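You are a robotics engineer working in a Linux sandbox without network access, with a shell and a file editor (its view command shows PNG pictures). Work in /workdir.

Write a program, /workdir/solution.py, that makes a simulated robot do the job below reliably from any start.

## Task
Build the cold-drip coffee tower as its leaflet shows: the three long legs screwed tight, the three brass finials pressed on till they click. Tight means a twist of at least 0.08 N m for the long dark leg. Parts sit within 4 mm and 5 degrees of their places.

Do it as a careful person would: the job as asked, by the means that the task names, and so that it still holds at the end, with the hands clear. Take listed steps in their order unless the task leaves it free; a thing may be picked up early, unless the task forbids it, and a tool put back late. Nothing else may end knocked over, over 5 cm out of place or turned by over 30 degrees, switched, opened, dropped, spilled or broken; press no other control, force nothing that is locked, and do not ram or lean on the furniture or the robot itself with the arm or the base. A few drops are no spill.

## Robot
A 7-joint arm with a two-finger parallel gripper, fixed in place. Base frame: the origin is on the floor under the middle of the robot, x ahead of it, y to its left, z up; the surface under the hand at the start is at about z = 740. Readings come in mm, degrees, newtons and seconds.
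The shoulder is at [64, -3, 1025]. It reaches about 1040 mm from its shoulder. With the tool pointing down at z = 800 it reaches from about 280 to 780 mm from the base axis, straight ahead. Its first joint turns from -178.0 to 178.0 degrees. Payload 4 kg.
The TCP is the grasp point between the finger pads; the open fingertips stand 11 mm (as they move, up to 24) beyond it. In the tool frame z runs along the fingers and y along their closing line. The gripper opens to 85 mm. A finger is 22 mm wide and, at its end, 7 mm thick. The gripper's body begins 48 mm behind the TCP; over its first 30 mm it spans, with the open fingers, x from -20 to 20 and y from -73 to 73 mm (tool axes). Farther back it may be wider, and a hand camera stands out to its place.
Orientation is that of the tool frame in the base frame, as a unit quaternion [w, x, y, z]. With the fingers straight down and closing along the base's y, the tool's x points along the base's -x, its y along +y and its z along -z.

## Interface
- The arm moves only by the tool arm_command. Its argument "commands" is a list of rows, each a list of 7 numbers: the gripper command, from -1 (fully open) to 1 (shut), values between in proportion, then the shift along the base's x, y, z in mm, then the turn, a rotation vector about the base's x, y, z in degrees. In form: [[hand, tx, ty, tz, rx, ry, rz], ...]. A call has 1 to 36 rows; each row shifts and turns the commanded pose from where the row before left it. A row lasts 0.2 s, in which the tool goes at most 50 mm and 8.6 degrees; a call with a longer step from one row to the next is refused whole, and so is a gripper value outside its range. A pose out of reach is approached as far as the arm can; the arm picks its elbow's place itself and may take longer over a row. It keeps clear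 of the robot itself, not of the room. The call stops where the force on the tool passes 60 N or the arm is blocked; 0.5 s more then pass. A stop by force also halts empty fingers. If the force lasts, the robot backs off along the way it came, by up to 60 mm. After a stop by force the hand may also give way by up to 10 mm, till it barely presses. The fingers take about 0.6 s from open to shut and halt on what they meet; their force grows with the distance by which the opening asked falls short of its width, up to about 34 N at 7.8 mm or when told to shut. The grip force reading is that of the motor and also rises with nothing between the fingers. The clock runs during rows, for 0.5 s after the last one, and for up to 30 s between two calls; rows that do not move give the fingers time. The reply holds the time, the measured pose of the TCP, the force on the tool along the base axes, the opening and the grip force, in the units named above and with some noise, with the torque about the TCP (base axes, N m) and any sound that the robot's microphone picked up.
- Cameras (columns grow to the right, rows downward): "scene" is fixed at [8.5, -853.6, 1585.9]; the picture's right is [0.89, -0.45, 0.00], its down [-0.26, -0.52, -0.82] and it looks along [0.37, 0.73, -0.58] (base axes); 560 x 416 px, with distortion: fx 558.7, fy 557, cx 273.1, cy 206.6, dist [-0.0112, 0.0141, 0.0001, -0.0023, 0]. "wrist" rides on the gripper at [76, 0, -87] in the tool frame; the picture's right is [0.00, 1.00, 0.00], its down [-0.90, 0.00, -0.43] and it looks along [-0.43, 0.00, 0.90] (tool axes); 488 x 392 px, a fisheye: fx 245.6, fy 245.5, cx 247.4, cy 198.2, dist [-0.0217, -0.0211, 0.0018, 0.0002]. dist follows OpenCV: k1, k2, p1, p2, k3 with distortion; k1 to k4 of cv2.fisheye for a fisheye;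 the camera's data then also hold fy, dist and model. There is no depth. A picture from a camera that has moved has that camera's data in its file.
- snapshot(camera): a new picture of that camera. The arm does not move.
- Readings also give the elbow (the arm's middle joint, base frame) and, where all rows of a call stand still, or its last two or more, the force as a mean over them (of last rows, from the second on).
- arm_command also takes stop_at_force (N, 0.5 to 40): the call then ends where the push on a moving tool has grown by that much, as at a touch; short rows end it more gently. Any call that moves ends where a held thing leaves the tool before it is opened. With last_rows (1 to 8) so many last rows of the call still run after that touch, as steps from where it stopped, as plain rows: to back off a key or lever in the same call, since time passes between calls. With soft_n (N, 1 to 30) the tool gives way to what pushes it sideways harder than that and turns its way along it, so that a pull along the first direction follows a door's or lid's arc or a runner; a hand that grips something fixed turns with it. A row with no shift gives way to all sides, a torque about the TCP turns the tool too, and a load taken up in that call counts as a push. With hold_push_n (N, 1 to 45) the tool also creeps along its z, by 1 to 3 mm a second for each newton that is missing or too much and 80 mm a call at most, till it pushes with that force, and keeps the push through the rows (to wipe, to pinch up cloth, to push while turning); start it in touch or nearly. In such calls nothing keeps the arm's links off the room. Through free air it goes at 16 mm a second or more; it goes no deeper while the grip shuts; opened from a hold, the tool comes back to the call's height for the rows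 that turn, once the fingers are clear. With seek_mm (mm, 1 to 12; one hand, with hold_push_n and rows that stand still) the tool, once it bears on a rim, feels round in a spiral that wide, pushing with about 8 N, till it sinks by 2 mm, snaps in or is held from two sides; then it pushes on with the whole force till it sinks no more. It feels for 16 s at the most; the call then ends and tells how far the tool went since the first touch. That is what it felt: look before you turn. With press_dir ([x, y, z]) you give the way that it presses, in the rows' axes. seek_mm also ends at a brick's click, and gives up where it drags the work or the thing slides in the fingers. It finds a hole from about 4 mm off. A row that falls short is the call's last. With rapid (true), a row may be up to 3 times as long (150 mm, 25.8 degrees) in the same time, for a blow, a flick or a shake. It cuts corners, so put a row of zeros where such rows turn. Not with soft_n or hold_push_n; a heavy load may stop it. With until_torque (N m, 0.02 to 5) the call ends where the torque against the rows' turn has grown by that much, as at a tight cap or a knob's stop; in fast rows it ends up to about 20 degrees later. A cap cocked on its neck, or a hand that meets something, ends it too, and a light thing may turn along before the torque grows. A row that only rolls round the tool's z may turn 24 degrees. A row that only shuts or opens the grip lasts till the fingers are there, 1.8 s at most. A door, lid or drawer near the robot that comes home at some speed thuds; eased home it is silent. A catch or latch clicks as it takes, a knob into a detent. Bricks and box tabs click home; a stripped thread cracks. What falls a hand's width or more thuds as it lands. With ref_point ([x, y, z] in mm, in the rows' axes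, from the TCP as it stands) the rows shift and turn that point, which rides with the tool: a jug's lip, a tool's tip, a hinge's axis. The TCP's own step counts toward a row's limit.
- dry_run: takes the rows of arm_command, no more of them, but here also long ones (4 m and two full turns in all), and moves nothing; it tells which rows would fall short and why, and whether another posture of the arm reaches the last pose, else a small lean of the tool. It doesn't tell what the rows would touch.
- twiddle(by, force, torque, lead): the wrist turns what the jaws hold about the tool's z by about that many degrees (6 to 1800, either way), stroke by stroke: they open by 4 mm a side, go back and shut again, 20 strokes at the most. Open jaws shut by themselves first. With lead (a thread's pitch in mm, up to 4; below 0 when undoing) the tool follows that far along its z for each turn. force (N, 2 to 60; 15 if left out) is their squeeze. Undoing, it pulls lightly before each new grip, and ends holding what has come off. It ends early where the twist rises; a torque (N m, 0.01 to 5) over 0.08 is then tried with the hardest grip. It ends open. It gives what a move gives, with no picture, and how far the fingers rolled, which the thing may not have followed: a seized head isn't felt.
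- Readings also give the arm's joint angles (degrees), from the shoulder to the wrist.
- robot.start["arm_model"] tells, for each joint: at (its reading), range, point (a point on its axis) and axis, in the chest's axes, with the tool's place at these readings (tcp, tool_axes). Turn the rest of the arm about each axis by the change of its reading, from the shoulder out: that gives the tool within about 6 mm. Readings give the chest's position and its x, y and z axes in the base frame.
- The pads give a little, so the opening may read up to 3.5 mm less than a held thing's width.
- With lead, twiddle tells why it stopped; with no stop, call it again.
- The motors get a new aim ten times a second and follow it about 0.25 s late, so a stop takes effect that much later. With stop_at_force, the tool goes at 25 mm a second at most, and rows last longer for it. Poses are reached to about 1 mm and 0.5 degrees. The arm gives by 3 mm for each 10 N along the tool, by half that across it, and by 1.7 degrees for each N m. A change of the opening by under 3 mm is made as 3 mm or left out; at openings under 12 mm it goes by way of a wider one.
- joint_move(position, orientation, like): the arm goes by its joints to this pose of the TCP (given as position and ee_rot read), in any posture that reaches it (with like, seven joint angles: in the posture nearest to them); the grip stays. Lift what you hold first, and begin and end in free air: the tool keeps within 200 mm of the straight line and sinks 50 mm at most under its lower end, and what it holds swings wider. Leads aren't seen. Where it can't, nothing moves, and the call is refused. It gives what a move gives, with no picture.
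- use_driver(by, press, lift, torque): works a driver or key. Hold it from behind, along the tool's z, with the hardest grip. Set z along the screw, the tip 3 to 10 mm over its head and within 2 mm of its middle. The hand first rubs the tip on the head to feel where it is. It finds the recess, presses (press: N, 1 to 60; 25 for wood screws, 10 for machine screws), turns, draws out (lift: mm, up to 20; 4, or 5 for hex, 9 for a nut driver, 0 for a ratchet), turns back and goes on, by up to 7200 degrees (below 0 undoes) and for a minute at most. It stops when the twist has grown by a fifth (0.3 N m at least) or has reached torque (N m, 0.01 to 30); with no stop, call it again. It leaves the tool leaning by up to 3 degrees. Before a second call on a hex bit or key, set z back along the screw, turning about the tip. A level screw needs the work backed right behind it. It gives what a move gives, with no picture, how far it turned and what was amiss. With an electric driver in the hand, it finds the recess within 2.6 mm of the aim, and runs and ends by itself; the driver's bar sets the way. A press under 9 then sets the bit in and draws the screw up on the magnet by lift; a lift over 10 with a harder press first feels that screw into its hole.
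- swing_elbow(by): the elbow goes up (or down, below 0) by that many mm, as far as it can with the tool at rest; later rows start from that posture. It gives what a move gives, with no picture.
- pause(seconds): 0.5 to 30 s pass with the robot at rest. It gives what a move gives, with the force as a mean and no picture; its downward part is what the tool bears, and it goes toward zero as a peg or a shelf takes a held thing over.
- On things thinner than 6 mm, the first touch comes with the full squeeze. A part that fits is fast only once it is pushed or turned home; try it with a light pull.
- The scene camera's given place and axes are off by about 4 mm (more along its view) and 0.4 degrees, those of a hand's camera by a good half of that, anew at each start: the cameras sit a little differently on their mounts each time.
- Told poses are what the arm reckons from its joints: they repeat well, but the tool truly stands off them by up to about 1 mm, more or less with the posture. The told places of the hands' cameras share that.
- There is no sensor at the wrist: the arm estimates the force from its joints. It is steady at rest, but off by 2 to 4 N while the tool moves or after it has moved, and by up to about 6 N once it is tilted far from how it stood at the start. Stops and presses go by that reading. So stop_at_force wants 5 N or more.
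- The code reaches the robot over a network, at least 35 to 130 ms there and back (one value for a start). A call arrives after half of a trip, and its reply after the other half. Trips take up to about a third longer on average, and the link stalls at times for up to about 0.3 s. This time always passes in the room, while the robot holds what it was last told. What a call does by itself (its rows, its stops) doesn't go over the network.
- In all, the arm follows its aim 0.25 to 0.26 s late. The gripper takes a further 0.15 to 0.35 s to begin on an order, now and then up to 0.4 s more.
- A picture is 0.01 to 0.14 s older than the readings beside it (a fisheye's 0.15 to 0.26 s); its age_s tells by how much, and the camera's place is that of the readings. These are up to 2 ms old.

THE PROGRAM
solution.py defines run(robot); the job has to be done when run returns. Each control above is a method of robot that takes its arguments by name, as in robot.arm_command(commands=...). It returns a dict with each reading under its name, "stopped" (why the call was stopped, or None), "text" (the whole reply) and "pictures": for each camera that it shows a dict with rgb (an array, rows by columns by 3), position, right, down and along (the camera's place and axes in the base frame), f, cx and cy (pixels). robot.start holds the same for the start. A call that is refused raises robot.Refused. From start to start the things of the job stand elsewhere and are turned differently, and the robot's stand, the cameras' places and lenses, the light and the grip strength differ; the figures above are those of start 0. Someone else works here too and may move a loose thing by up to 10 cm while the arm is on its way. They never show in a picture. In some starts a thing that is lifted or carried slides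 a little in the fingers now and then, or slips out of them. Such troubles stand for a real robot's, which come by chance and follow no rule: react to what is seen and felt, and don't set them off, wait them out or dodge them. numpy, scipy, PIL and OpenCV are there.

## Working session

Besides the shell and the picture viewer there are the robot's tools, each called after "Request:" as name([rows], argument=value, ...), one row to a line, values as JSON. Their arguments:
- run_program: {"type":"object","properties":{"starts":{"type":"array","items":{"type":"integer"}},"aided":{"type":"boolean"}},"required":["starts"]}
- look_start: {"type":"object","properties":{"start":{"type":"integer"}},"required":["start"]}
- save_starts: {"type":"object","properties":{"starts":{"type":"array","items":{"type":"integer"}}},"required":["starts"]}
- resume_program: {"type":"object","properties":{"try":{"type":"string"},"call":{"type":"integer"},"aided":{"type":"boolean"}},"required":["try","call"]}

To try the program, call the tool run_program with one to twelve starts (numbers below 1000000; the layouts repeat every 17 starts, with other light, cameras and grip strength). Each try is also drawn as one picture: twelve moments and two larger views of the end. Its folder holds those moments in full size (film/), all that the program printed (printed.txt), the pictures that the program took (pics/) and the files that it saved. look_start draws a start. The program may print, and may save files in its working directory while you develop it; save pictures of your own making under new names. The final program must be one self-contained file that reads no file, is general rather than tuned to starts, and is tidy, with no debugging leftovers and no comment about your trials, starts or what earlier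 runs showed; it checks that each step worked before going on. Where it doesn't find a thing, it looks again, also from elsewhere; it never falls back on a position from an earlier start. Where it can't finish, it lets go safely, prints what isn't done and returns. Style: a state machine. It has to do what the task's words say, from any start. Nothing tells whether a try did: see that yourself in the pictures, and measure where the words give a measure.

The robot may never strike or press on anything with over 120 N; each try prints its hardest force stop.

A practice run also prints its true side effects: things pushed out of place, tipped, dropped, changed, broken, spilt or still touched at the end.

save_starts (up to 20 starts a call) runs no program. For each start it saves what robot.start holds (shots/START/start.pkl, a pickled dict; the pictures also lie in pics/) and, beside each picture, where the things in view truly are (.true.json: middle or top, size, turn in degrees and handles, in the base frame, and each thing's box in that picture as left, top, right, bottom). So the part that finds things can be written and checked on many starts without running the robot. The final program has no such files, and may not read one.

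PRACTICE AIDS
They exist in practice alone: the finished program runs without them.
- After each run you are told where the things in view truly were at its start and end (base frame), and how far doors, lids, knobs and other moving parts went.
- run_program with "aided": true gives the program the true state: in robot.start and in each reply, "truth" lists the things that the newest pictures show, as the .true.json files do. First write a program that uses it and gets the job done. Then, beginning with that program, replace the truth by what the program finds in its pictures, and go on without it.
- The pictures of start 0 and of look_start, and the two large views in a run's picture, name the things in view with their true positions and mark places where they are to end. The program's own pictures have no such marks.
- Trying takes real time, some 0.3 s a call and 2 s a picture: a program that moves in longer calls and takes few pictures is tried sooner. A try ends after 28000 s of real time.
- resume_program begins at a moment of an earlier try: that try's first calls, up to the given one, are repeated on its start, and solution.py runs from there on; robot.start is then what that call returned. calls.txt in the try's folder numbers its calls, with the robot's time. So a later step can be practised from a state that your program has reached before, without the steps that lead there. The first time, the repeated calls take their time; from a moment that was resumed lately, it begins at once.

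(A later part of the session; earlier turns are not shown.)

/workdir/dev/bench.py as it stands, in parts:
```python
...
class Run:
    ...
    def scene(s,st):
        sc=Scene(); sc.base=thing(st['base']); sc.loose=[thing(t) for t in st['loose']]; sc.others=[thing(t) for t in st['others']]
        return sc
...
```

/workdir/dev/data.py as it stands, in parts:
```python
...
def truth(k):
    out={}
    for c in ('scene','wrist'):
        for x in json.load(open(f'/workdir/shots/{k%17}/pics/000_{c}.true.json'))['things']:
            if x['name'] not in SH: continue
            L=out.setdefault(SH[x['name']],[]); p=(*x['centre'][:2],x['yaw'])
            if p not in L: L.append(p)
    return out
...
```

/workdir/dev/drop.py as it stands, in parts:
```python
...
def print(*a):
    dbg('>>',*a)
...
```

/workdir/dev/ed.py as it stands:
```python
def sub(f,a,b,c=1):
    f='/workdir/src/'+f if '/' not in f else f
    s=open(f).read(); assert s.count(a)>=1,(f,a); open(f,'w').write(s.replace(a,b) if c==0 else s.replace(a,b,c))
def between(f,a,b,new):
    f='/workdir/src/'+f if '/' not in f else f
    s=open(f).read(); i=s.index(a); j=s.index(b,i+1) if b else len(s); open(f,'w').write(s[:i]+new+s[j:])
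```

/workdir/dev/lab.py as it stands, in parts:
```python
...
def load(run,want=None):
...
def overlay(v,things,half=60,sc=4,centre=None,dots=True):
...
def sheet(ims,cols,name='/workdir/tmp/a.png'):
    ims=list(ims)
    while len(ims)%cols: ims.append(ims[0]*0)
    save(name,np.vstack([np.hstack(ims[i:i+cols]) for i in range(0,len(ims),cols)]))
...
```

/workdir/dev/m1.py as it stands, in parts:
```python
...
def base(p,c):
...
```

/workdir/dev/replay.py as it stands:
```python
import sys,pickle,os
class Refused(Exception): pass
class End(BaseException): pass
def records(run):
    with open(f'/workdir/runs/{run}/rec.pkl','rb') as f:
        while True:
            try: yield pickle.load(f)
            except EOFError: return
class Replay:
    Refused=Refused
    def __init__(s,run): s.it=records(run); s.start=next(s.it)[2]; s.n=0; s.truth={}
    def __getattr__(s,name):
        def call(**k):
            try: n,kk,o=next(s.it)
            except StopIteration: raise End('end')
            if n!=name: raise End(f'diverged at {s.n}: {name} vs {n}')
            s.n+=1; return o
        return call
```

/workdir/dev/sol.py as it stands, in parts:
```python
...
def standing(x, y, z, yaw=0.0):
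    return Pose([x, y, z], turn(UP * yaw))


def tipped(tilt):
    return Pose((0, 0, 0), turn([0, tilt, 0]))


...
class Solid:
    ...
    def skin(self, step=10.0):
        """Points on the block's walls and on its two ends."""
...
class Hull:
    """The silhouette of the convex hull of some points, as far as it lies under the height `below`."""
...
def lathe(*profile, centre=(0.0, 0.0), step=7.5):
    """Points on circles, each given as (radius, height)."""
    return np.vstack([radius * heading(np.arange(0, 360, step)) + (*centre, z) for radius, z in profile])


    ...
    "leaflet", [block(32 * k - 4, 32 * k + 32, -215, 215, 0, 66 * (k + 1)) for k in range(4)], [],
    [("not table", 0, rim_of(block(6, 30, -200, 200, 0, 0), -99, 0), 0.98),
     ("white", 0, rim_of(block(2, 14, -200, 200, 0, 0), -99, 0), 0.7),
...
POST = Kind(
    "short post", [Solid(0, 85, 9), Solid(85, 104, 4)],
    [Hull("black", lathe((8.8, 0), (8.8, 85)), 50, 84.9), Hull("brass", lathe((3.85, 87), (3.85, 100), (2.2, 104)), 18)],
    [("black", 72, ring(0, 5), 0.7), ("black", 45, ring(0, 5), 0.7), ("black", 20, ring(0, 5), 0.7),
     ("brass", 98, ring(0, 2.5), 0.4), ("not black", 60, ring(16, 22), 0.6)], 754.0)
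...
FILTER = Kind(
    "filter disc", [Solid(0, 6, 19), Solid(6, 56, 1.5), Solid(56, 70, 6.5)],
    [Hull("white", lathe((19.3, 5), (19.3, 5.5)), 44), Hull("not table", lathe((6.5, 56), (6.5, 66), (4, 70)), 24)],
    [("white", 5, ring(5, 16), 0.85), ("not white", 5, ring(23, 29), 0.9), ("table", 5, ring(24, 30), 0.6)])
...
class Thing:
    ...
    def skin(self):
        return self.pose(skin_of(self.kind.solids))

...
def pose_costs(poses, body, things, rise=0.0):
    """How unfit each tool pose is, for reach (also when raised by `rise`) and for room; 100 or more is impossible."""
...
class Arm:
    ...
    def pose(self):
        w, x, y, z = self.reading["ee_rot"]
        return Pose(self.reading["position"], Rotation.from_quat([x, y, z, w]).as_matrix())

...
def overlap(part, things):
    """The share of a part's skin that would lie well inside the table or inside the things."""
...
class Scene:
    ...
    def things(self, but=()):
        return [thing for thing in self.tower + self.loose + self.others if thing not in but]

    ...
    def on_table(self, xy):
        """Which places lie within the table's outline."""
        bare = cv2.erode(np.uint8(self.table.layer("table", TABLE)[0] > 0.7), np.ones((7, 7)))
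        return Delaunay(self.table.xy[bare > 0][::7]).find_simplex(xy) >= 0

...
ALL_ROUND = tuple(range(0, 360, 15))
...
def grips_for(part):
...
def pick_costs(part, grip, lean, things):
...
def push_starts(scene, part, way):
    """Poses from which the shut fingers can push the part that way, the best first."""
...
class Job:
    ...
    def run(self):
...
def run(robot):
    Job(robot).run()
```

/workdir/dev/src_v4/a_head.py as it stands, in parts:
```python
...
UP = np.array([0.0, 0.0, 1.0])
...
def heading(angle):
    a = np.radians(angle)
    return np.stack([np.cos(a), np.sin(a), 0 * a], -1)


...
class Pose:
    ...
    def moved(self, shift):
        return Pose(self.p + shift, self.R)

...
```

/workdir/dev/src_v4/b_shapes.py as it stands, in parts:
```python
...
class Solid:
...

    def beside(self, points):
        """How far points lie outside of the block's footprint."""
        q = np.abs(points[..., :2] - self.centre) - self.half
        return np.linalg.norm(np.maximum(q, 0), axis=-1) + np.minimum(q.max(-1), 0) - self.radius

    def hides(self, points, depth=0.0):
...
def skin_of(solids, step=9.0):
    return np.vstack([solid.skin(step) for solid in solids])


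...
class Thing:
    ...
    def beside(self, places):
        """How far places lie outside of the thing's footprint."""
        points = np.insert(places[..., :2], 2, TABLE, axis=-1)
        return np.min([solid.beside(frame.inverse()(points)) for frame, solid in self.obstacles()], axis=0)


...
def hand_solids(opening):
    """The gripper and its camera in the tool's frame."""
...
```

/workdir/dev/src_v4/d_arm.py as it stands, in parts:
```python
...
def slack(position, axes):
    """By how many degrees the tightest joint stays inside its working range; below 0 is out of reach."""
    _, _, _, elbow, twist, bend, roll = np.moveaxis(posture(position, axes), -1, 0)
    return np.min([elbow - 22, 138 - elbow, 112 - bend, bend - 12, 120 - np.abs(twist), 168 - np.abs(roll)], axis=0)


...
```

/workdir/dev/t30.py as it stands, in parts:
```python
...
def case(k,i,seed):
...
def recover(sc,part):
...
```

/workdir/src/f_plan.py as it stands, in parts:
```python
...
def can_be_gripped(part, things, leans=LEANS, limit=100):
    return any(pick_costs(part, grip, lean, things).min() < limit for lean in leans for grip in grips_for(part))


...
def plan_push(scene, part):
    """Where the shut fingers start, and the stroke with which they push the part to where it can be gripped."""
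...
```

Request:
run_program(starts=[0], aided=true)

```text
start 0: the program ran to its end; ended at 82 s after 63 calls; force stops 0; side effects: none; picture: runs/022_start0/film.png
truly, at the start (base frame, mm): walnut plate middle [385.0, 465.0, 762.0], turned -88.0 degrees; walnut plate middle [555.0, 470.0, 762.0], turned -88.0 degrees; short black post middle [587.0, 8.0, 806.0], turned -94.0 degrees; short black post middle [583.0, -47.0, 806.0], turned -94.0 degrees; short black post middle [580.0, -102.0, 806.0], turned -94.0 degrees; red banded beaker middle [362.0, 195.0, 777.0], turned 97.0 degrees; red funnel lid middle [372.0, -186.0, 747.0], turned 72.0 degrees; green flanged cylinder middle [458.0, 305.0, 769.0], turned 111.0 degrees; stalked filter disc middle [634.0, 105.0, 775.0], turned -26.0 degrees; blue banded tank middle [560.0, 342.0, 780.0], turned -13.0 degrees; blue tank lid middle [440.0, -94.0, 747.0], turned -66.0 degrees; valve pin middle [337.0, -9.0, 804.0], turned -118.0 degrees; long dark leg middle [657.0, 4.0, 824.0], turned -94.0 degrees; brass finial middle [291.0, -90.0, 750.0], turned 9.0 degrees; long dark leg middle [653.0, -51.0, 824.0], turned -94.0 degrees; brass finial middle [286.0, 94.0, 750.0], turned -138.0 degrees
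truly, at the end (base frame, mm): walnut plate middle [385.0, 465.0, 762.0], turned -88.0 degrees; walnut plate middle [555.0, 470.0, 762.0], turned -88.0 degrees; short black post middle [587.0, 8.0, 806.0], turned -94.0 degrees; short black post middle [583.0, -47.0, 806.0], turned -94.0 degrees; short black post middle [580.0, -102.0, 806.0], turned -94.0 degrees; red banded beaker middle [362.0, 195.0, 777.0], turned 97.0 degrees; red funnel lid middle [372.0, -186.0, 747.0], turned 72.0 degrees; green flanged cylinder middle [458.0, 305.0, 769.0], turned 111.0 degrees; stalked filter disc middle [634.0, 105.0, 775.0], turned -26.0 degrees; blue banded tank middle [560.0, 342.0, 780.0], turned -13.0 degrees; blue tank lid middle [440.0, -94.0, 747.0], turned -66.0 degrees; valve pin middle [337.0, -9.0, 804.0], turned -118.0 degrees; long dark leg middle [657.0, 4.0, 824.0], turned -94.0 degrees; brass finial middle [291.0, -90.0, 750.0], turned 9.0 degrees; long dark leg middle [653.0, -51.0, 824.0], turned -94.0 degrees; brass finial middle [286.0, 94.0, 750.0], turned -138.0 degrees
0 150 -25 240 model [ 17. -10.   0. 147.  38.  35.  93.] true [  78.   56.  134.  145.  -53.   63. -139.] err [24.9 -4.2  1. ] 0.5
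the arm fell short of its aim
-10 150 -25 230 model [ 19. -11.   0. 148.  38.  37.  91.] true [  76.   58.  135.  145.  -54.   66. -136.] err [33.8 -5.7  1.1] 0.5
the arm fell short of its aim
-10 150 -25 220 model [ 21. -13.   0. 149.  37.  38.  90.] true [  67.   67.  142.  145.  -54.   80. -128.] err [42.2 -7.3  1.5] 0.5
the arm fell short of its aim
20 0 35 480 model [ 20.  15.   0. 127.   0.   3.  -0.] true [  52.   83.  143.  132.  -62.  118. -176.] err [-122.3 -133.6    1. ] 82.0
the arm fell short of its aim
20 0 35 440 model [ 20.  11.   0. 133.   0.   1.  -0.] true [  52.   82.  142.  132.  -62.  117. -175.] err [ -84.8 -120.1    1. ] 81.6
the arm fell short of its aim
20 0 35 430 model [ 20.  10.   0. 135.   0.   0.  -0.] true [  52.   82.  143.  132.  -62.  117. -176.] err [ -75.6 -116.9    0.6] 81.3
the arm fell short of its aim
20 0 35 420 model [  20.    9.    0.  137.  180.    0. -180.] true [  52.   82.  142.  133.  -62.  117. -175.] err [ -66.3 -113.4    0.7] 80.9
the arm fell short of its aim
20 0 35 410 model [  20.    7.    0.  138.  180.    0. -180.] true [  52.   82.  142.  133.  -62.  118. -176.] err [ -58.  -109.9    0.7] 80.3
the arm fell short of its aim
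20 0 35 400 model [  20.    6.    0.  140. -180.    1.  180.] true [  52.   82.  142.  133.  -62.  118. -176.] err [ -48.6 -106.5    0.6] 80.3
the arm fell short of its aim
20 0 35 390 model [  20.    5.    0.  141.  180.    1. -180.] true [  52.   82.  142.  134.  -62.  117. -176.] err [ -39.6 -103.9    0.5] 79.6
the arm fell short of its aim
20 0 35 380 model [  20.    4.    0.  142.  180.    1. -180.] true [  51.   81.  142.  134.  -62.  117. -175.] err [ -31.1 -100.4   -0.2] 79.4
the arm fell short of its aim
20 0 35 370 model [  20.    3.    0.  144.  180.    1. -180.] true [  51.   81.  142.  134.  -62.  118. -176.] err [-21.6 -96.8   0. ] 79.0
the arm fell short of its aim
20 0 35 360 model [  20.    1.    0.  145.  180.    2. -180.] true [  51.   81.  142.  134.  -62.  117. -175.] err [-13.7 -93.7  -0.4] 78.7
the arm fell short of its aim
20 0 35 350 model [  20.   -0.    0.  147.  180.    2. -180.] true [  51.   81.  142.  134.  -62.  117. -175.] err [ -4.3 -90.3  -0.3] 77.9
the arm fell short of its aim
20 0 35 340 model [  20.   -1.    0.  148.  180.    2. -180.] true [  51.   81.  142.  135.  -62.  117. -175.] err [  4.7 -86.8  -0.4] 78.0
```

```bash
cd /workdir; cut -c1-170 runs/022_start0/printed.txt | sed 's/  */ /g'
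```

```text
{'at': [56.62, 14.34, -1.84, 101.35, 0.52, 64.29, 121.36], 'range': [[-175.0, 175.0], [-126.0, 126.0], [-175.0, 175.0], [2.0, 145.0], [-175.0, 175.0], [-117.0, 117.0], [-
-10 0 0 480 model [-10. 29. 0. 90. -0. 61. 0.] true [-10. 29. 1. 90. -0. 61. 0.] err [ 0.6 1.3 -0.2] 0.2
-10 0 0 220 model [-10. -2. 0. 133. -0. 49. 0.] true [-11. -2. 0. 133. -0. 49. 1.] err [ 0.6 -1.1 0.2] 0.2
-10 0 0 210 model [-10. -4. 0. 135. -0. 49. 0.] true [-10. -4. -0. 134. 0. 49. -1.] err [-0.4 0.3 0. ] 0.4
-10 0 20 480 model [-10. 19. 0. 112. -0. 30. 0.] true [-10. 19. 0. 112. -1. 30. 1.] err [-0. -0.7 -0.4] 0.2
-10 0 20 350 model [-10. 3. 0. 132. -0. 24. 0.] true [-11. 3. 0. 132. -1. 25. 2.] err [-0.3 0.2 0.9] 0.2
-10 0 20 340 model [-10. 2. 0. 134. -0. 24. 0.] true [-11. 2. 0. 134. -1. 24. 2.] err [ 0.3 -0.5 0.2] 0.3
-10 0 20 330 model [-10. 1. 0. 135. -0. 24. 0.] true [-10. 1. -0. 135. 1. 25. -2.] err [ 0.2 -0.4 -0.1] 0.5
-10 0 20 320 model [-10. -1. 0. 136. -0. 24. 0.] true [-10. -1. 0. 137. -1. 24. 1.] err [-0.5 0.9 -0.6] 0.2
-10 0 20 310 model [-10. -2. 0. 138. -0. 24. 0.] true [-11. -2. 0. 138. -1. 24. 2.] err [-0.1 -0.3 0.4] 0.2
-10 0 20 300 model [-10. -4. 0. 139. -0. 25. 0.] true [-11. -4. -1. 139. 1. 24. -1.] err [0.8 0.1 0.1] 0.4
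-10 0 20 290 model [-10. -5. 0. 140. -0. 25. 0.] true [-10. -5. -0. 140. 0. 24. 0.] err [-0.5 0.2 0.2] 0.4
-10 0 20 280 model [-10. -7. 0. 142. -0. 25. 0.] true [-10. -7. 1. 142. -2. 25. 3.] err [-0.2 0.2 -0.5] 0.5
-10 0 20 270 model [-10. -8. 0. 143. -0. 25. 0.] true [-11. -8. -0. 142. -0. 26. 0.] err [ 0.1 -1.2 0.1] 0.4
-10 0 20 260 model [-10. -10. 0. 144. -0. 26. 0.] true [-11. -10. -1. 144. 0. 26. -0.] err [ 0. 1. -0.2] 0.4
-10 0 20 250 model [-10. -11. 0. 145. -0. 26. 0.] true [-11. -11. -0. 145. -0. 26. 0.] err [ 1.4 0.3 -0.2] 0.5
-10 0 20 240 model [-10. -13. 0. 146. -0. 27. 0.] true [-11. -11. -0. 145. -0. 26. 0.] err [11.3 -1.5 -0.3] 0.3
the arm fell short of its aim
-10 0 20 230 model [-10. -15. 0. 147. -0. 28. 0.] true [-11. -11. -0. 145. -0. 26. 0.] err [21.2 -3.3 -0.3] 0.3
the arm fell short of its aim
-10 0 20 220 model [-10. -17. 0. 148. -0. 29. 0.] true [-11. -11. -0. 145. -0. 26. 0.] err [31. -5. -0.2] 0.3
the arm fell short of its aim
-10 0 20 210 model [-10. -19. 0. 149. -0. 30. 0.] true [-11. -11. -0. 145. -0. 26. 0.] err [40.9 -6.7 -0.3] 0.3
-10 90 20 480 model [-10. 19. 0. 112. -0. 30. -90.] true [ -4. 18. 7. 112. -5. 30. -86.] err [0.3 0.8 0. ] 0.2
-10 90 20 350 model [-10. 3. 0. 132. -0. 24. -90.] true [ -2. 3. 8. 132. -2. 24. -88.] err [ 0.4 -0.6 0.2] 0.2
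-10 90 20 340 model [-10. 2. 0. 134. -0. 24. -90.] true [ -2. 2. 8. 134. -2. 24. -88.] err [-0.4 -0.6 0.4] 0.3
-10 90 20 330 model [-10. 1. 0. 135. -0. 24. -90.] true [ -2. 0. 8. 135. -0. 24. -90.] err [ 0.2 0.9 -0.8] 0.1
-10 90 20 320 model [-10. -1. 0. 136. -0. 24. -90.] true [ -2. -1. 8. 137. -0. 24. -89.] err [-0.2 -0.1 -0.1] 0.3
-10 90 20 310 model [-10. -2. 0. 138. -0. 24. -90.] true [ -2. -2. 8. 138. 1. 24. -91.] err [ 0.5 -0.2 0.1] 0.2
-10 90 20 300 model [-10. -4. 0. 139. -0. 25. -90.] true [ -2. -4. 7. 139. 2. 25. -92.] err [-0. 0.4 0.1] 0.2
-10 90 20 290 model [-10. -5. 0. 140. -0. 25. -90.] true [ -2. -5. 8. 140. 1. 25. -91.] err [-0.3 -0.3 0.1] 0.3
-10 90 20 280 model [-10. -7. 0. 142. -0. 25. -90.] true [ -3. -7. 7. 142. 2. 25. -93.] err [0.3 0. 0. ] 0.2
-10 90 20 270 model [-10. -8. 0. 143. -0. 25. -90.] true [ -3. -8. 7. 143. 2. 26. -92.] err [-0.3 -0.6 0. ] 0.3
-10 90 20 260 model [-10. -10. 0. 144. -0. 26. -90.] true [ -3. -10. 6. 144. 3. 26. -94.] err [ 0. 0.4 -0.1] 0.1
-10 90 20 250 model [-10. -11. 0. 145. -0. 26. -90.] true [ -6. -12. 3. 145. 2. 26. -92.] err [ 0.1 -0.3 0. ] 0.1
-10 90 20 240 model [-10. -13. 0. 146. -0. 27. -90.] true [-10. -12. 1. 145. 0. 27. -90.] err [ 9.2 -1.5 -0.1] 0.1
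the arm fell short of its aim
-10 90 20 230 model [-10. -15. 0. 147. -0. 28. -90.] true [-13. -12. -2. 145. -1. 27. -88.] err [18. -2.8 -0.2] 0.1
the arm fell short of its aim
-10 90 20 220 model [-10. -17. 0. 148. -0. 29. -90.] true [-13. -12. -2. 145. -1. 27. -88.] err [27.9 -4.5 -0.2] 0.1
the arm fell short of its aim
-10 90 20 210 model [-10. -19. 0. 149. -0. 30. -90.] true [-13. -12. -2. 145. -1. 27. -88.] err [37.8 -6.2 -0.2] 0.1
-10 150 -25 480 model [ 0. 19. 0. 113. 31. 32. 116.] true [ 50. 36. 75. 114. -42. 37. -176.] err [-0.3 -0. 0.5] 0.2
-10 150 -25 350 model [ 5. 5. 0. 133. 38. 29. 103.] true [ 75. 38. 105. 135. -52. 40. -158.] err [ 0.2 -0.6 -0.3] 0.3
-10 150 -25 340 model [ 6. 4. 0. 135. 38. 29. 102.] true [ 77. 38. 108. 136. -51. 40. -158.] err [0.1 0.8 0. ] 0.4
-10 150 -25 330 model [ 7. 2. 0. 136. 39. 30. 101.] true [ 79. 38. 110. 138. -51. 40. -157.] err [-0.4 0.1 0.1] 0.2
-10 150 -25 320 model [ 8. 1. 0. 137. 39. 30. 100.] true [ 81. 38. 112. 139. -50. 40. -157.] err [ 0.9 -0.4 -0.6] 0.5
-10 150 -25 310 model [ 8. -0. 0. 139. 39. 30. 99.] true [ 84. 38. 115. 140. -49. 40. -157.] err [-0.7 0.2 0.2] 0.2
-10 150 -25 300 model [ 9. -1. 0. 140. 39. 31. 99.] true [ 86. 38. 117. 141. -48. 40. -158.] err [ 0.7 -0.3 0.6] 0.6
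-10 150 -25 290 model [ 10. -3. 0. 141. 39. 31. 98.] true [ 88. 38. 120. 143. -47. 40. -157.] err [-0.3 0.4 -0.3] 0.2
-10 150 -25 280 model [ 11. -4. 0. 142. 39. 32. 97.] true [ 90. 38. 122. 144. -47. 40. -157.] err [ 0.1 -0.5 -0.3] 0.2
-10 150 -25 270 model [ 13. -6. 0. 143. 39. 32. 96.] true [ 91. 40. 125. 145. -45. 42. -157.] err [0.1 0.5 0. ] 0.5
-10 150 -25 260 model [ 14. -7. 0. 145. 39. 33. 95.] true [ 91. 41. 126. 145. -46. 43. -156.] err [ 7.1 -1. 1. ] 0.5
the arm fell short of its aim
-10 150 -25 250 model [ 16. -8. 0. 146. 38. 34. 94.] true [ 89. 44. 128. 145. -48. 47. -152.] err [16. -2.3 0.9] 0.5
the arm fell short of its aim
-10 150 -25 240 model [ 17. -10. 0. 147. 38. 35. 93.] true [ 78. 56. 134. 145. -53. 63. -139.] err [24.9 -4.2 1. ] 0.5
the arm fell short of its aim
-10 150 -25 230 model [ 19. -11. 0. 148. 38. 37. 91.] true [ 76. 58. 135. 145. -54. 66. -136.] err [33.8 -5.7 1.1] 0.5
the arm fell short of its aim
-10 150 -25 220 model [ 21. -13. 0. 149. 37. 38. 90.] true [ 67. 67. 142. 145. -54. 80. -128.] err [42.2 -7.3 1.5] 0.5
the arm fell short of its aim
20 0 35 480 model [ 20. 15. 0. 127. 0. 3. -0.] true [ 52. 83. 143. 132. -62. 118. -176.] err [-122.3 -133.6 1. ] 82.0
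the arm fell short of its aim
20 0 35 440 model [ 20. 11. 0. 133. 0. 1. -0.] true [ 52. 82. 142. 132. -62. 117. -175.] err [ -84.8 -120.1 1. ] 81.6
the arm fell short of its aim
20 0 35 430 model [ 20. 10. 0. 135. 0. 0. -0.] true [ 52. 82. 143. 132. -62. 117. -176.] err [ -75.6 -116.9 0.6] 81.3
the arm fell short of its aim
20 0 35 420 model [ 20. 9. 0. 137. 180. 0. -180.] true [ 52. 82. 142. 133. -62. 117. -175.] err [ -66.3 -113.4 0.7] 80.9
the arm fell short of its aim
20 0 35 410 model [ 20. 7. 0. 138. 180. 0. -180.] true [ 52. 82. 142. 133. -62. 118. -176.] err [ -58. -109.9 0.7] 80.3
the arm fell short of its aim
20 0 35 400 model [ 20. 6. 0. 140. -180. 1. 180.] true [ 52. 82. 142. 133. -62. 118. -176.] err [ -48.6 -106.5 0.6] 80.3
the arm fell short of its aim
20 0 35 390 model [ 20. 5. 0. 141. 180. 1. -180.] true [ 52. 82. 142. 134. -62. 117. -176.] err [ -39.6 -103.9 0.5] 79.6
the arm fell short of its aim
20 0 35 380 model [ 20. 4. 0. 142. 180. 1. -180.] true [ 51. 81. 142. 134. -62. 117. -175.] err [ -31.1 -100.4 -0.2] 79.4
the arm fell short of its aim
20 0 35 370 model [ 20. 3. 0. 144. 180. 1. -180.] true [ 51. 81. 142. 134. -62. 118. -176.] err [-21.6 -96.8 0. ] 79.0
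the arm fell short of its aim
20 0 35 360 model [ 20. 1. 0. 145. 180. 2. -180.] true [ 51. 81. 142. 134. -62. 117. -175.] err [-13.7 -93.7 -0.4] 78.7
the arm fell short of its aim
20 0 35 350 model [ 20. -0. 0. 147. 180. 2. -180.] true [ 51. 81. 142. 134. -62. 117. -175.] err [ -4.3 -90.3 -0.3] 77.9
the arm fell short of its aim
20 0 35 340 model [ 20. -1. 0. 148. 180. 2. -180.] true [ 51. 81. 142. 135. -62. 117. -175.] err [ 4.7 -86.8 -0.4] 78.0
```

```bash
cd /workdir/dev; sed -i 's/138 - elbow/142 - elbow/' ../src/d_arm.py; ./build.sh; python - <<'E' 2>&1 | head -40
import cProfile,pstats
from t30 import *
sc,part=case(0,13,1)
cProfile.run('print(recover(sc,part))','/tmp/prof')
pstats.Stats('/tmp/prof').sort_stats('cumtime').print_stats(18)
E
```

```text
 FAIL
Tue Dec 29 10:29:52 2026    /tmp/prof

         1179519 function calls (1179455 primitive calls) in 26.084 seconds

   Ordered by: cumulative time
   List reduced from 158 to 18 due to restriction <18>

   ncalls  tottime  percall  cumtime  percall filename:lineno(function)
        1    0.000    0.000   26.084   26.084 {built-in method builtins.exec}
        1    0.000    0.000   26.084   26.084 <string>:1(<module>)
        1    0.000    0.000   26.084   26.084 /workdir/dev/t30.py:21(recover)
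        1    0.004    0.004   25.706   25.706 /workdir/dev/sol.py:1396(plan_push)
       87    0.114    0.001   25.030    0.288 /workdir/dev/sol.py:782(pose_costs)
      118    0.260    0.002   24.763    0.210 /workdir/dev/sol.py:773(crowding)
     3384    0.565    0.000   24.429    0.007 /workdir/dev/sol.py:763(gaps)
       24    0.023    0.001   23.587    0.983 /workdir/dev/sol.py:1381(push_starts)
    11681    5.552    0.000   20.659    0.002 /workdir/dev/sol.py:108(beside)
    40891   14.440    0.000   14.440    0.000 {method 'reduce' of 'numpy.ufunc' objects}
    11785    0.011    0.000   10.119    0.001 {method 'max' of 'numpy.ndarray' objects}
    17210    2.876    0.000    2.880    0.000 /workdir/dev/sol.py:64(__call__)
2945/2881    0.001    0.000    0.377    0.000 {built-in method builtins.any}
        1    0.000    0.000    0.376    0.376 /workdir/dev/sol.py:1362(plan_to_table)
        1    0.000    0.000    0.376    0.376 /workdir/dev/sol.py:1308(can_be_gripped)
       65    0.000    0.000    0.376    0.006 /workdir/dev/sol.py:1309(<genexpr>)
```

```bash
cd /workdir/dev; cat > /tmp/e.py <<'E'
from ed import *
sub('b_shapes.py' if 'def beside(self, points)' in open('/workdir/src/b_shapes.py').read() else 'a_head.py','''        q = np.abs(points[..., :2] - self.centre) - self.half
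        return np.linalg.norm(np.maximum(q, 0), axis=-1) + np.minimum(q.max(-1), 0) - self.radius
''','''        x, y = (np.abs(points[..., k] - self.centre[k]) - self.half[k] for k in (0, 1))
        return np.sqrt(np.maximum(x, 0) ** 2 + np.maximum(y, 0) ** 2) + np.minimum(np.maximum(x, y), 0) - self.radius
''')
E
PYTHONPATH=. python /tmp/e.py; ./build.sh; cat > t32.py <<'E'
from t30 import *
for k,i,seed in eval(sys.argv[1]):
    sc,part=case(k,i,seed); t=time.time(); things=sc.things(but=[part]); hand=skin_of(hand_solids(0))
    st={w:push_starts(sc,part,w) for w in ALL_ROUND}
    print(k,i,'base',sc.base.pose.p,round(sc.base.pose.yaw),{w:len(s) for w,s in st.items() if s},f'{time.time()-t:.0f}s')
    for w,s in st.items():
        if not s: continue
        o=''
        for L in range(10,170,10):
            there=Thing(part.kind,part.pose.moved(L*heading(w))); c=pose_costs([x.moved((L+8)*heading(w)) for x in s],hand,things)
            s=[x for x,y in zip(s,c) if y<60]
            if overlap(Thing(part.kind,there.pose.moved(UP)),things)>overlap(part,things)+.01: o+=' overlap'; break
            if not s: o+=' stroke'; break
            o+=f' {L}:{min(pick_costs(there,g,l,things).min() for l in (0,22,-22,45,-45) for g in grips_for(there)):.0f}'
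        print('   ',w,o)
E
python t32.py '[(0,13,1),(2,13,1),(7,17,1),(14,2,1)]'
```

```text
0 13 base [479.03 148.55 740.  ] 0 {0: 16, 15: 16, 30: 16, 45: 4, 60: 5, 75: 3, 90: 1, 255: 2, 270: 4, 285: 6, 300: 8, 315: 8, 330: 16, 345: 16} 5s
    0  10:100 overlap
    15  10:100 overlap
    30  10:100 overlap
    45  10:100 overlap
    60  10:100 overlap
    75  10:100 stroke
    90  10:100 stroke
    255  10:100 20:100 stroke
    270  10:100 20:100 stroke
    285  10:100 20:100 stroke
    300  10:100 stroke
    315  10:100 overlap
    330  10:100 overlap
    345  10:100 overlap
2 13 base [475.47 196.03 740.  ] 0 {0: 16, 15: 16, 30: 16, 45: 16, 60: 16, 75: 15, 90: 11, 105: 5, 120: 5, 135: 8, 150: 6, 165: 3, 285: 2, 300: 4, 315: 7, 330: 10, 345: 16} 5s
    0  stroke
    15  stroke
    30  stroke
    45  stroke
    60  stroke
    75  10:100 stroke
    90  10:100 stroke
    105  10:100 stroke
    120  10:100 stroke
    135  10:100 20:100 30:100 40:100 stroke
    150  10:100 20:100 stroke
    165  10:100 20:100 stroke
    285  stroke
    300  10:100 stroke
    315  10:100 20:100 30:100 40:100 50:12 60:3 70:1 stroke
    330  10:100 20:100 30:100 40:100 50:100 stroke
    345  10:100 20:100 30:100 stroke
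7 17 base [476.21 195.91 740.  ] 0 {15: 5, 30: 16, 45: 7, 60: 9, 75: 6, 90: 2, 180: 12} 4s
    15  10:110 20:103 30:104 40:103 50:104 60:105 70:103 80:104 overlap
    30  10:110 20:103 30:104 40:103 overlap
    45  10:110 20:103 30:104 overlap
    60  10:110 20:109 overlap
    75  10:110 20:109 overlap
    90  stroke
    180  10:110 20:110 30:110 40:110 50:110 60:109 70:109 80:109 90:109 100:109 110:108 120:103 130:103 140:103 150:103 stroke
14 2 base [574.41  95.25 740.  ] 0 {0: 16, 15: 16, 30: 12, 45: 4, 60: 7, 345: 11} 6s
    0  10:104 stroke
    15  10:104 20:105 stroke
    30  10:104 20:105 overlap
    45  stroke
    60  stroke
    345  stroke
```

```bash
cd /workdir/dev; cat > /tmp/e.py <<'E'
from ed import *
between('f_plan.py','def plan_push(',None,'''def plan_push(scene, part):
    """Where the shut fingers start, and the stroke that pushes the part to where it can be gripped, or else lies freest."""
    things, hand = scene.things(but=[part]), skin_of(hand_solids(0))
    starts = {way: push_starts(scene, part, way) for way in ALL_ROUND}
    best, most_room = None, scene.room(part.skin, but=[part]).mean() + 6
    for length, way in product(range(10, 170, 10), ALL_ROUND):
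        if not starts[way]:
            continue
        there, shift = Thing(part.kind, part.pose.moved(length * heading(way))), (length + 8) * heading(way)
        costs = pose_costs([start.moved(shift) for start in starts[way]], hand, things)
        free = (overlap(Thing(part.kind, there.pose.moved(UP)), things) <= overlap(part, things) + 0.01
                and scene.on_table(there.skin[:, :2] + 25 * heading(way)[:2]).all())
        starts[way] = [start for start, cost in zip(starts[way], costs) if free and cost < 60]
        if starts[way] and length >= 30 and can_be_gripped(there, things, (0, 22, -22, 45, -45), 6):
            return starts[way][0], shift
        room = scene.room(there.skin, but=[part]).mean()
        if starts[way] and room > most_room:
            best, most_room = (starts[way][0], shift), room
    return best
''')
E
PYTHONPATH=. python /tmp/e.py; ./build.sh; (python t30.py '[(k,i,2) for k in range(0,17,2) for i in [0,1,3,4,6,7,9,12,14,15,16,17]]' > /tmp/r0.txt 2>&1 &  python t30.py '[(k,i,2) for k in range(1,17,2) for i in [0,1,3,4,6,7,9,12,14,15,16,17]]' > /tmp/r1.txt 2>&1; wait); cat /tmp/r0.txt /tmp/r1.txt | wc -l;  cat /tmp/r0.txt /tmp/r1.txt | grep -E 'mv|push|FAIL|LOOP|Error'
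```

```text
Still running in the background as job /tmp/bash_jobs.1000/412d5b4e84e0 (pid 8015).
```

```bash
cd /workdir; awk '/DROP filter/{f=1} f{print} /RESULT filter/{f=0}' runs/021_start13/log.txt | grep -v '  match' | cut -c1-200 | head -24; echo;  awk '/DROP short post from .446/{f=1} f{print} /RESULT short/{f=0}' runs/021_start4/log.txt | grep -v '  match' | cut -c1-200 | head -24
```

```text
DROP filter disc from [533.2 -46.1 889.6] 
>> trouble: dropped
#716 t=1682 [0] recover filter disc [533.1 -46.1 971.3] j 
#719 t=1685 [0] search filter disc [ 532.8  -45.5 1021.5] j 
    identify filter disc from [ 500.2 -125.7  753.6] score 0.59 middle [ 500.2 -127.   753.6] tilt 102 heading -74 8.8s true-est [ 0.8 -0.  -0.6] z [720.0, 786.0] tilt 101
    identify filter disc from [525.7 114.1 753.6] score 0.21 middle [493.9  89.  776.6] tilt 102 heading -128 27.5s true-est [   7.1 -216.   -23.6] z [720.0, 786.0] tilt 101
    identify filter disc from [792.6 152.6 773.6] score 0.15 middle [782.5 142.  767.3] tilt 129 heading 7 4.4s true-est [-281.5 -269.   -14.3] z [720.0, 786.0] tilt 101
    loose 16 missing ['valve pin', 'blue banded tank'] ['rack', 'stand', 'leaflet']
#729 t=1706 [0] prepare filter disc [546.  -11.5 997.9] j 
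    identify filter disc from [ 500.2 -127.   753.6] score 0.33 middle [ 499.2 -122.9  755.3] tilt 105 heading -73 8.2s true-est [ 1.8 -4.1 -2.3] z [720.0, 786.0] tilt 101
>> trouble: the filter disc is not where it was
#740 t=1763 [0] recover filter disc [ 500.4 -105.5  857.1] j 
#743 t=1775 [0] search filter disc [ 500.1 -105.1  907.3] j 
    identify filter disc from [ 507.4 -109.3  753.6] score 0.55 middle [ 499.  -122.7  753.6] tilt 102 heading -73 6.5s true-est [ 2.  -4.3 -0.6] z [720.0, 786.0] tilt 101
    identify filter disc from [ 536.6 -136.5  753.6] score 0.14 middle [ 500.8 -122.8  753.6] tilt 102 heading 98 4.6s true-est [ 0.2 -4.2 -0.6] z [720.0, 786.0] tilt 101
    identify filter disc from [530.6 -99.5 753.6] score 0.55 middle [ 499.  -122.7  753.6] tilt 102 heading -73 6.7s true-est [ 2.  -4.3 -0.6] z [720.0, 786.0] tilt 101
    loose 16 missing ['valve pin', 'blue banded tank'] ['rack', 'stand', 'leaflet']
#754 t=1799 [0] survey filter disc [518.1 -90.5 978.5] j 
>> trouble: the base is not to be seen
#790 t=1862 [0] recover filter disc [ 296.8 -507.6 1130.6] j 
#793 t=1870 [0] search filter disc [ 296.4 -507.5 1179.7] j 
    loose 16 missing ['valve pin', 'blue banded tank'] ['rack', 'stand', 'leaflet']
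#804 t=1893 [0] survey filter disc [518.  -91.7 977.8] j 
>> trouble: the base is not to be seen

DROP short post from [446.5 114.1 899.2] thud
>> trouble: dropped
#924 t=2179 [0] recover short post [447.1 114.7 973. ] j 
#927 t=2182 [0] search short post [ 447.3  114.4 1023.5] j 
    identify short post from [451.5  39.  769. ] score 0.95 middle [447.5  49.  763. ] tilt 90 heading -90 12.2s true-est [-0.5  1.   0. ] z [751.0, 775.0] tilt 90
    identify short post from [455.7   9.1 749. ] score 0.96 middle [468.9   1.6 806. ] tilt 0 heading 0 12.4s true-est [-0.9  0.4  0. ] z [754.0, 858.0] tilt 0
    identify short post from [442.5  88.  769. ] score 0.95 middle [447.5  49.  763. ] tilt 90 heading -90 13.0s true-est [-0.5  1.   0. ] z [751.0, 775.0] tilt 90
    loose 18 missing [] ['rack', 'stand', 'leaflet']
#937 t=2201 [0] prepare short post [ 446.1  151.3 1014.9] j 
    identify short post from [447.5  49.  763. ] score 0.84 middle [447.3  49.5 763. ] tilt 90 heading -90 15.5s true-est [-0.3  0.5  0. ] z [751.0, 775.0] tilt 90
    plan none
    plan none
    plan none
    plan none
    plan none
    plan none
    plan grip (0, 0, 55) yaw 90 lean -8 -> [ 708. -132.  748.] tilt 90 yaw -60 lean -8 2.6s
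#948 t=2258 [0] grasp short post [435.7  77.9 880.6] j 
    #961 arm_command {'stop_at_force': 9.0} [447.4, 49.6, 791.4] F [0.0, -2.1, 1.4] o 31.7 ["stopped in row 8: touch 
>> trouble: the fingers met something on their way to the short post
#961 t=2297 [0] recover short post [447.4  49.6 791.4] j 
#964 t=2301 [0] search short post [446.6  49.2 841.6] j 
    loose 18 missing [] ['rack', 'stand', 'leaflet']
#975 t=2325 [0] survey short post [452.5  85.8 985.7] j 
```

```bash
cat /tmp/bash_jobs.1000/412d5b4e84e0/stdout; cat /tmp/bash_jobs.1000/412d5b4e84e0/stderr | tail -5
```

```text
204
0 7 2 filter d [619 235] 102 -170  push t102 t0 OK 72s
0 14 2 brass fi [386 166] 90 -173  push t90 t0 OK 16s
0 17 2 valve pi [399 206] 86 -122  FAIL 13s
2 1 2 long leg [619 -31] 90 -90  push t0 OK 14s
4 12 2 brass fi [585 121] 90 -45  push t90 t0 OK 37s
4 14 2 brass fi [393 234] 90 88  mv FAIL 20s
4 15 2 blue ban [436 325] 90 -159  push t90 t0 OK 22s
6 0 2 long leg [570  -2] 90 179  mv mv mv mv mv FAIL 105s
6 1 2 long leg [421 132] 90 68  push t0 OK 11s
6 12 2 brass fi [636 122] 90 -120  push t90 t0 OK 14s
6 14 2 brass fi [ 551 -201] 90 -151  push t0 OK 14s
8 12 2 brass fi [518 -70] 90 -165  mv t90 t0 OK 28s
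10 6 2 green fl [510  95] 99 -173  mv push t99 t0 OK 54s
10 7 2 filter d [749 109] 102 -45  FAIL 7s
10 9 2 short po [650  -4] 90 1  mv mv FAIL 26s
10 12 2 brass fi [568 -66] 90 64  push t90 t0 OK 16s
12 1 2 long leg [622 -93] 90 -76  push t90 t0 OK 22s
12 7 2 filter d [539 150] 102 67  push t102 t0 OK 17s
12 12 2 brass fi [762 272] 90 -7  push t90 t0 OK 7s
12 14 2 brass fi [574  87] 90 6  push t0 OK 11s
1 7 2 filter d [422 109] 102 27  push t102 t0 OK 72s
1 12 2 brass fi [451 132] 90 -81  mv mv FAIL 22s
3 6 2 green fl [397 213] 99 40  push t99 t0 OK 33s
3 7 2 filter d [539 132] 102 96  push t102 t0 OK 19s
3 12 2 brass fi [700 384] 90 -177  mv FAIL 28s
5 12 2 brass fi [643 164] 90 110  FAIL 9s
7 1 2 long leg [ 471 -121] 90 -171  push t90 t0 OK 13s
7 7 2 filter d [404  69] 102 -164  push t102 t0 OK 22s
7 9 2 short po [413   5] 90 -116  push t90 t0 OK 17s
9 12 2 brass fi [731 180] 90 -46  mv FAIL 12s
9 14 2 brass fi [603  89] 90 23  push t90 t0 OK 32s
11 14 2 brass fi [399 -85] 90 175  push t90 t0 OK 12s
13 6 2 green fl [422 250] 99 -4  push t99 t0 OK 43s
13 14 2 brass fi [440 153] 90 -110  mv FAIL 15s
15 14 2 brass fi [504 284] 90 -100  push t0 OK 21s
15 17 2 valve pi [564  85] 86 157  push seat OK 13s
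```

```bash
cd /workdir/dev; python - <<'E'
from lab import *
V=load('021_start13',lambda n,*a:729<n<741)
t=Thing(FILTER,standing(0,0,0,-73)@tipped(102)); t.pose=t.pose.moved(np.array([499,-122.7,753.6])-t.middle)
ims=[overlay(v,[t],half=70,sc=3) for v in V.values()]
V=load('021_start4',lambda n,*a:937<n<961)
t=Thing(POST,standing(0,0,0,-90)@tipped(90)); t.pose=t.pose.moved(np.array([447.3,49.5,763])-t.middle)
ims+=[overlay(v,[t],half=140,sc=1.5) for v in V.values()][-3:]
sheet(ims,3)
E
```

```text
(no output)
```

View /workdir/tmp/a.png

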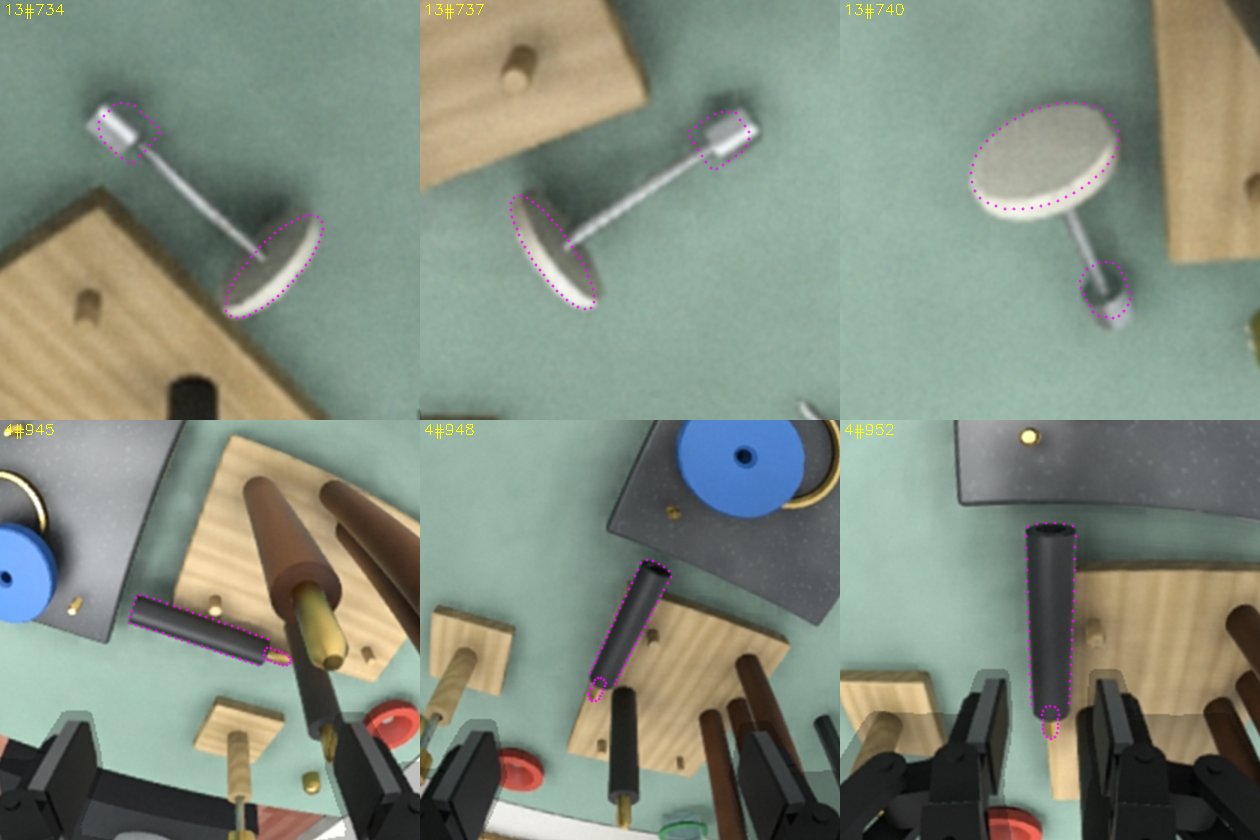

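```bash
cd /workdir/dev; grep -A12 'grasp filter' ../runs/020_start12/log.txt | grep -E ' o [0-9]' | head -3 | cut -c1-150; python - <<'E'
from lab import *
import sol
V=load('021_start13',lambda n,*a:729<n<741)
vs=list(V.values())
print([t for t in (vs[0].truth['things'] if isinstance(vs[0].truth,dict) else vs[0].truth) if 'filter' in t['name']])
ims=[]
K=replace(FILTER,outlines=[Hull("white", lathe((19, 0), (19, 4)), 44), Hull("not table", lathe((5, 57), (5, 69)), 24),Hull("wire", lathe((1.5, 10), (1.5, 54)), 24)])
t=Thing(K,standing(0,0,0,-73.5)@tipped(101.5)); t.pose=t.pose.moved(np.array([500.3,-127,753])-t.middle)
ims=[overlay(v,[t],half=52.5,sc=4) for v in vs]
V=load('021_start9',lambda n,s,st,p:'filter' in p and st=='prepare')
vs=list(V.values()); print(list(V))
for v in vs[1:4]:
    T=[t for t in (v.truth['things'] if isinstance(v.truth,dict) else v.truth) if 'filter' in t['name']]; print(T)
print(os.popen("grep 'identify filter' ../runs/021_start9/log.txt | cut -c1-200").read())
sheet(ims,3)
E
```

```text
[{'name': 'stalked filter disc', 'centre': [501.0, -127.0, 753.0], 'size': [38.0, 38.0, 70.0], 'yaw': -172.0, 'tilt': 101, 'foot_top_z': [720.0, 786.0]}]
[818, 853, 856, 859, 901, 904, 907, 936, 939, 942]
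[{'name': 'stalked filter disc', 'centre': [772.0, -74.0, 753.0], 'size': [38.0, 38.0, 70.0], 'yaw': -25.0, 'tilt': 101, 'foot_top_z': [724.0, 782.0]}]
[{'name': 'stalked filter disc', 'centre': [772.0, -74.0, 753.0], 'size': [38.0, 38.0, 70.0], 'yaw': -25.0, 'tilt': 101, 'foot_top_z': [724.0, 782.0]}]
[{'name': 'stalked filter disc', 'centre': [772.0, -74.0, 753.0], 'size': [38.0, 38.0, 70.0], 'yaw': -25.0, 'tilt': 101, 'foot_top_z': [724.0, 782.0]}]
    identify filter disc from [771.3 -80.  753.6] score 0.55 middle [770.6 -79.1 753.6] tilt 102 heading 59 6.0s true-est [ 1.4  5.1 -0.6] z [724.0, 782.0] tilt 101
    identify filter disc from [648.1 173.2 773.6] score 0.22 middle [602.6 202.4 776.6] tilt 102 heading 74 12.8s true-est [ 169.4 -276.4  -23.6] z [724.0, 782.0] tilt 101
    identify filter disc from [644.9 182.5 753.6] score 0.21 middle [654.4 176.  776.6] tilt 102 heading -120 12.0s true-est [ 117.6 -250.   -23.6] z [724.0, 782.0] tilt 101
    identify filter disc from [770.6 -79.1 753.6] score 0.44 middle [772.1 -74.6 753.6] tilt 102 heading 62 10.2s true-est [-0.1  0.6 -0.6] z [724.0, 782.0] tilt 101
    identify filter disc from [451.6 217.3 753.6] score 0.51 middle [452.6 216.8 753.6] tilt 102 heading 135 3.4s true-est [-0.6  0.2 -0.6] z [724.0, 782.0] tilt 101
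    identify filter disc from [ 587.6 -114.7  775. ] score 0.85 middle [ 587.9 -115.2  775. ] tilt 0 heading 0 8.3s true-est [0.1 0.2 0. ] z [740.0, 810.0] tilt 0
```

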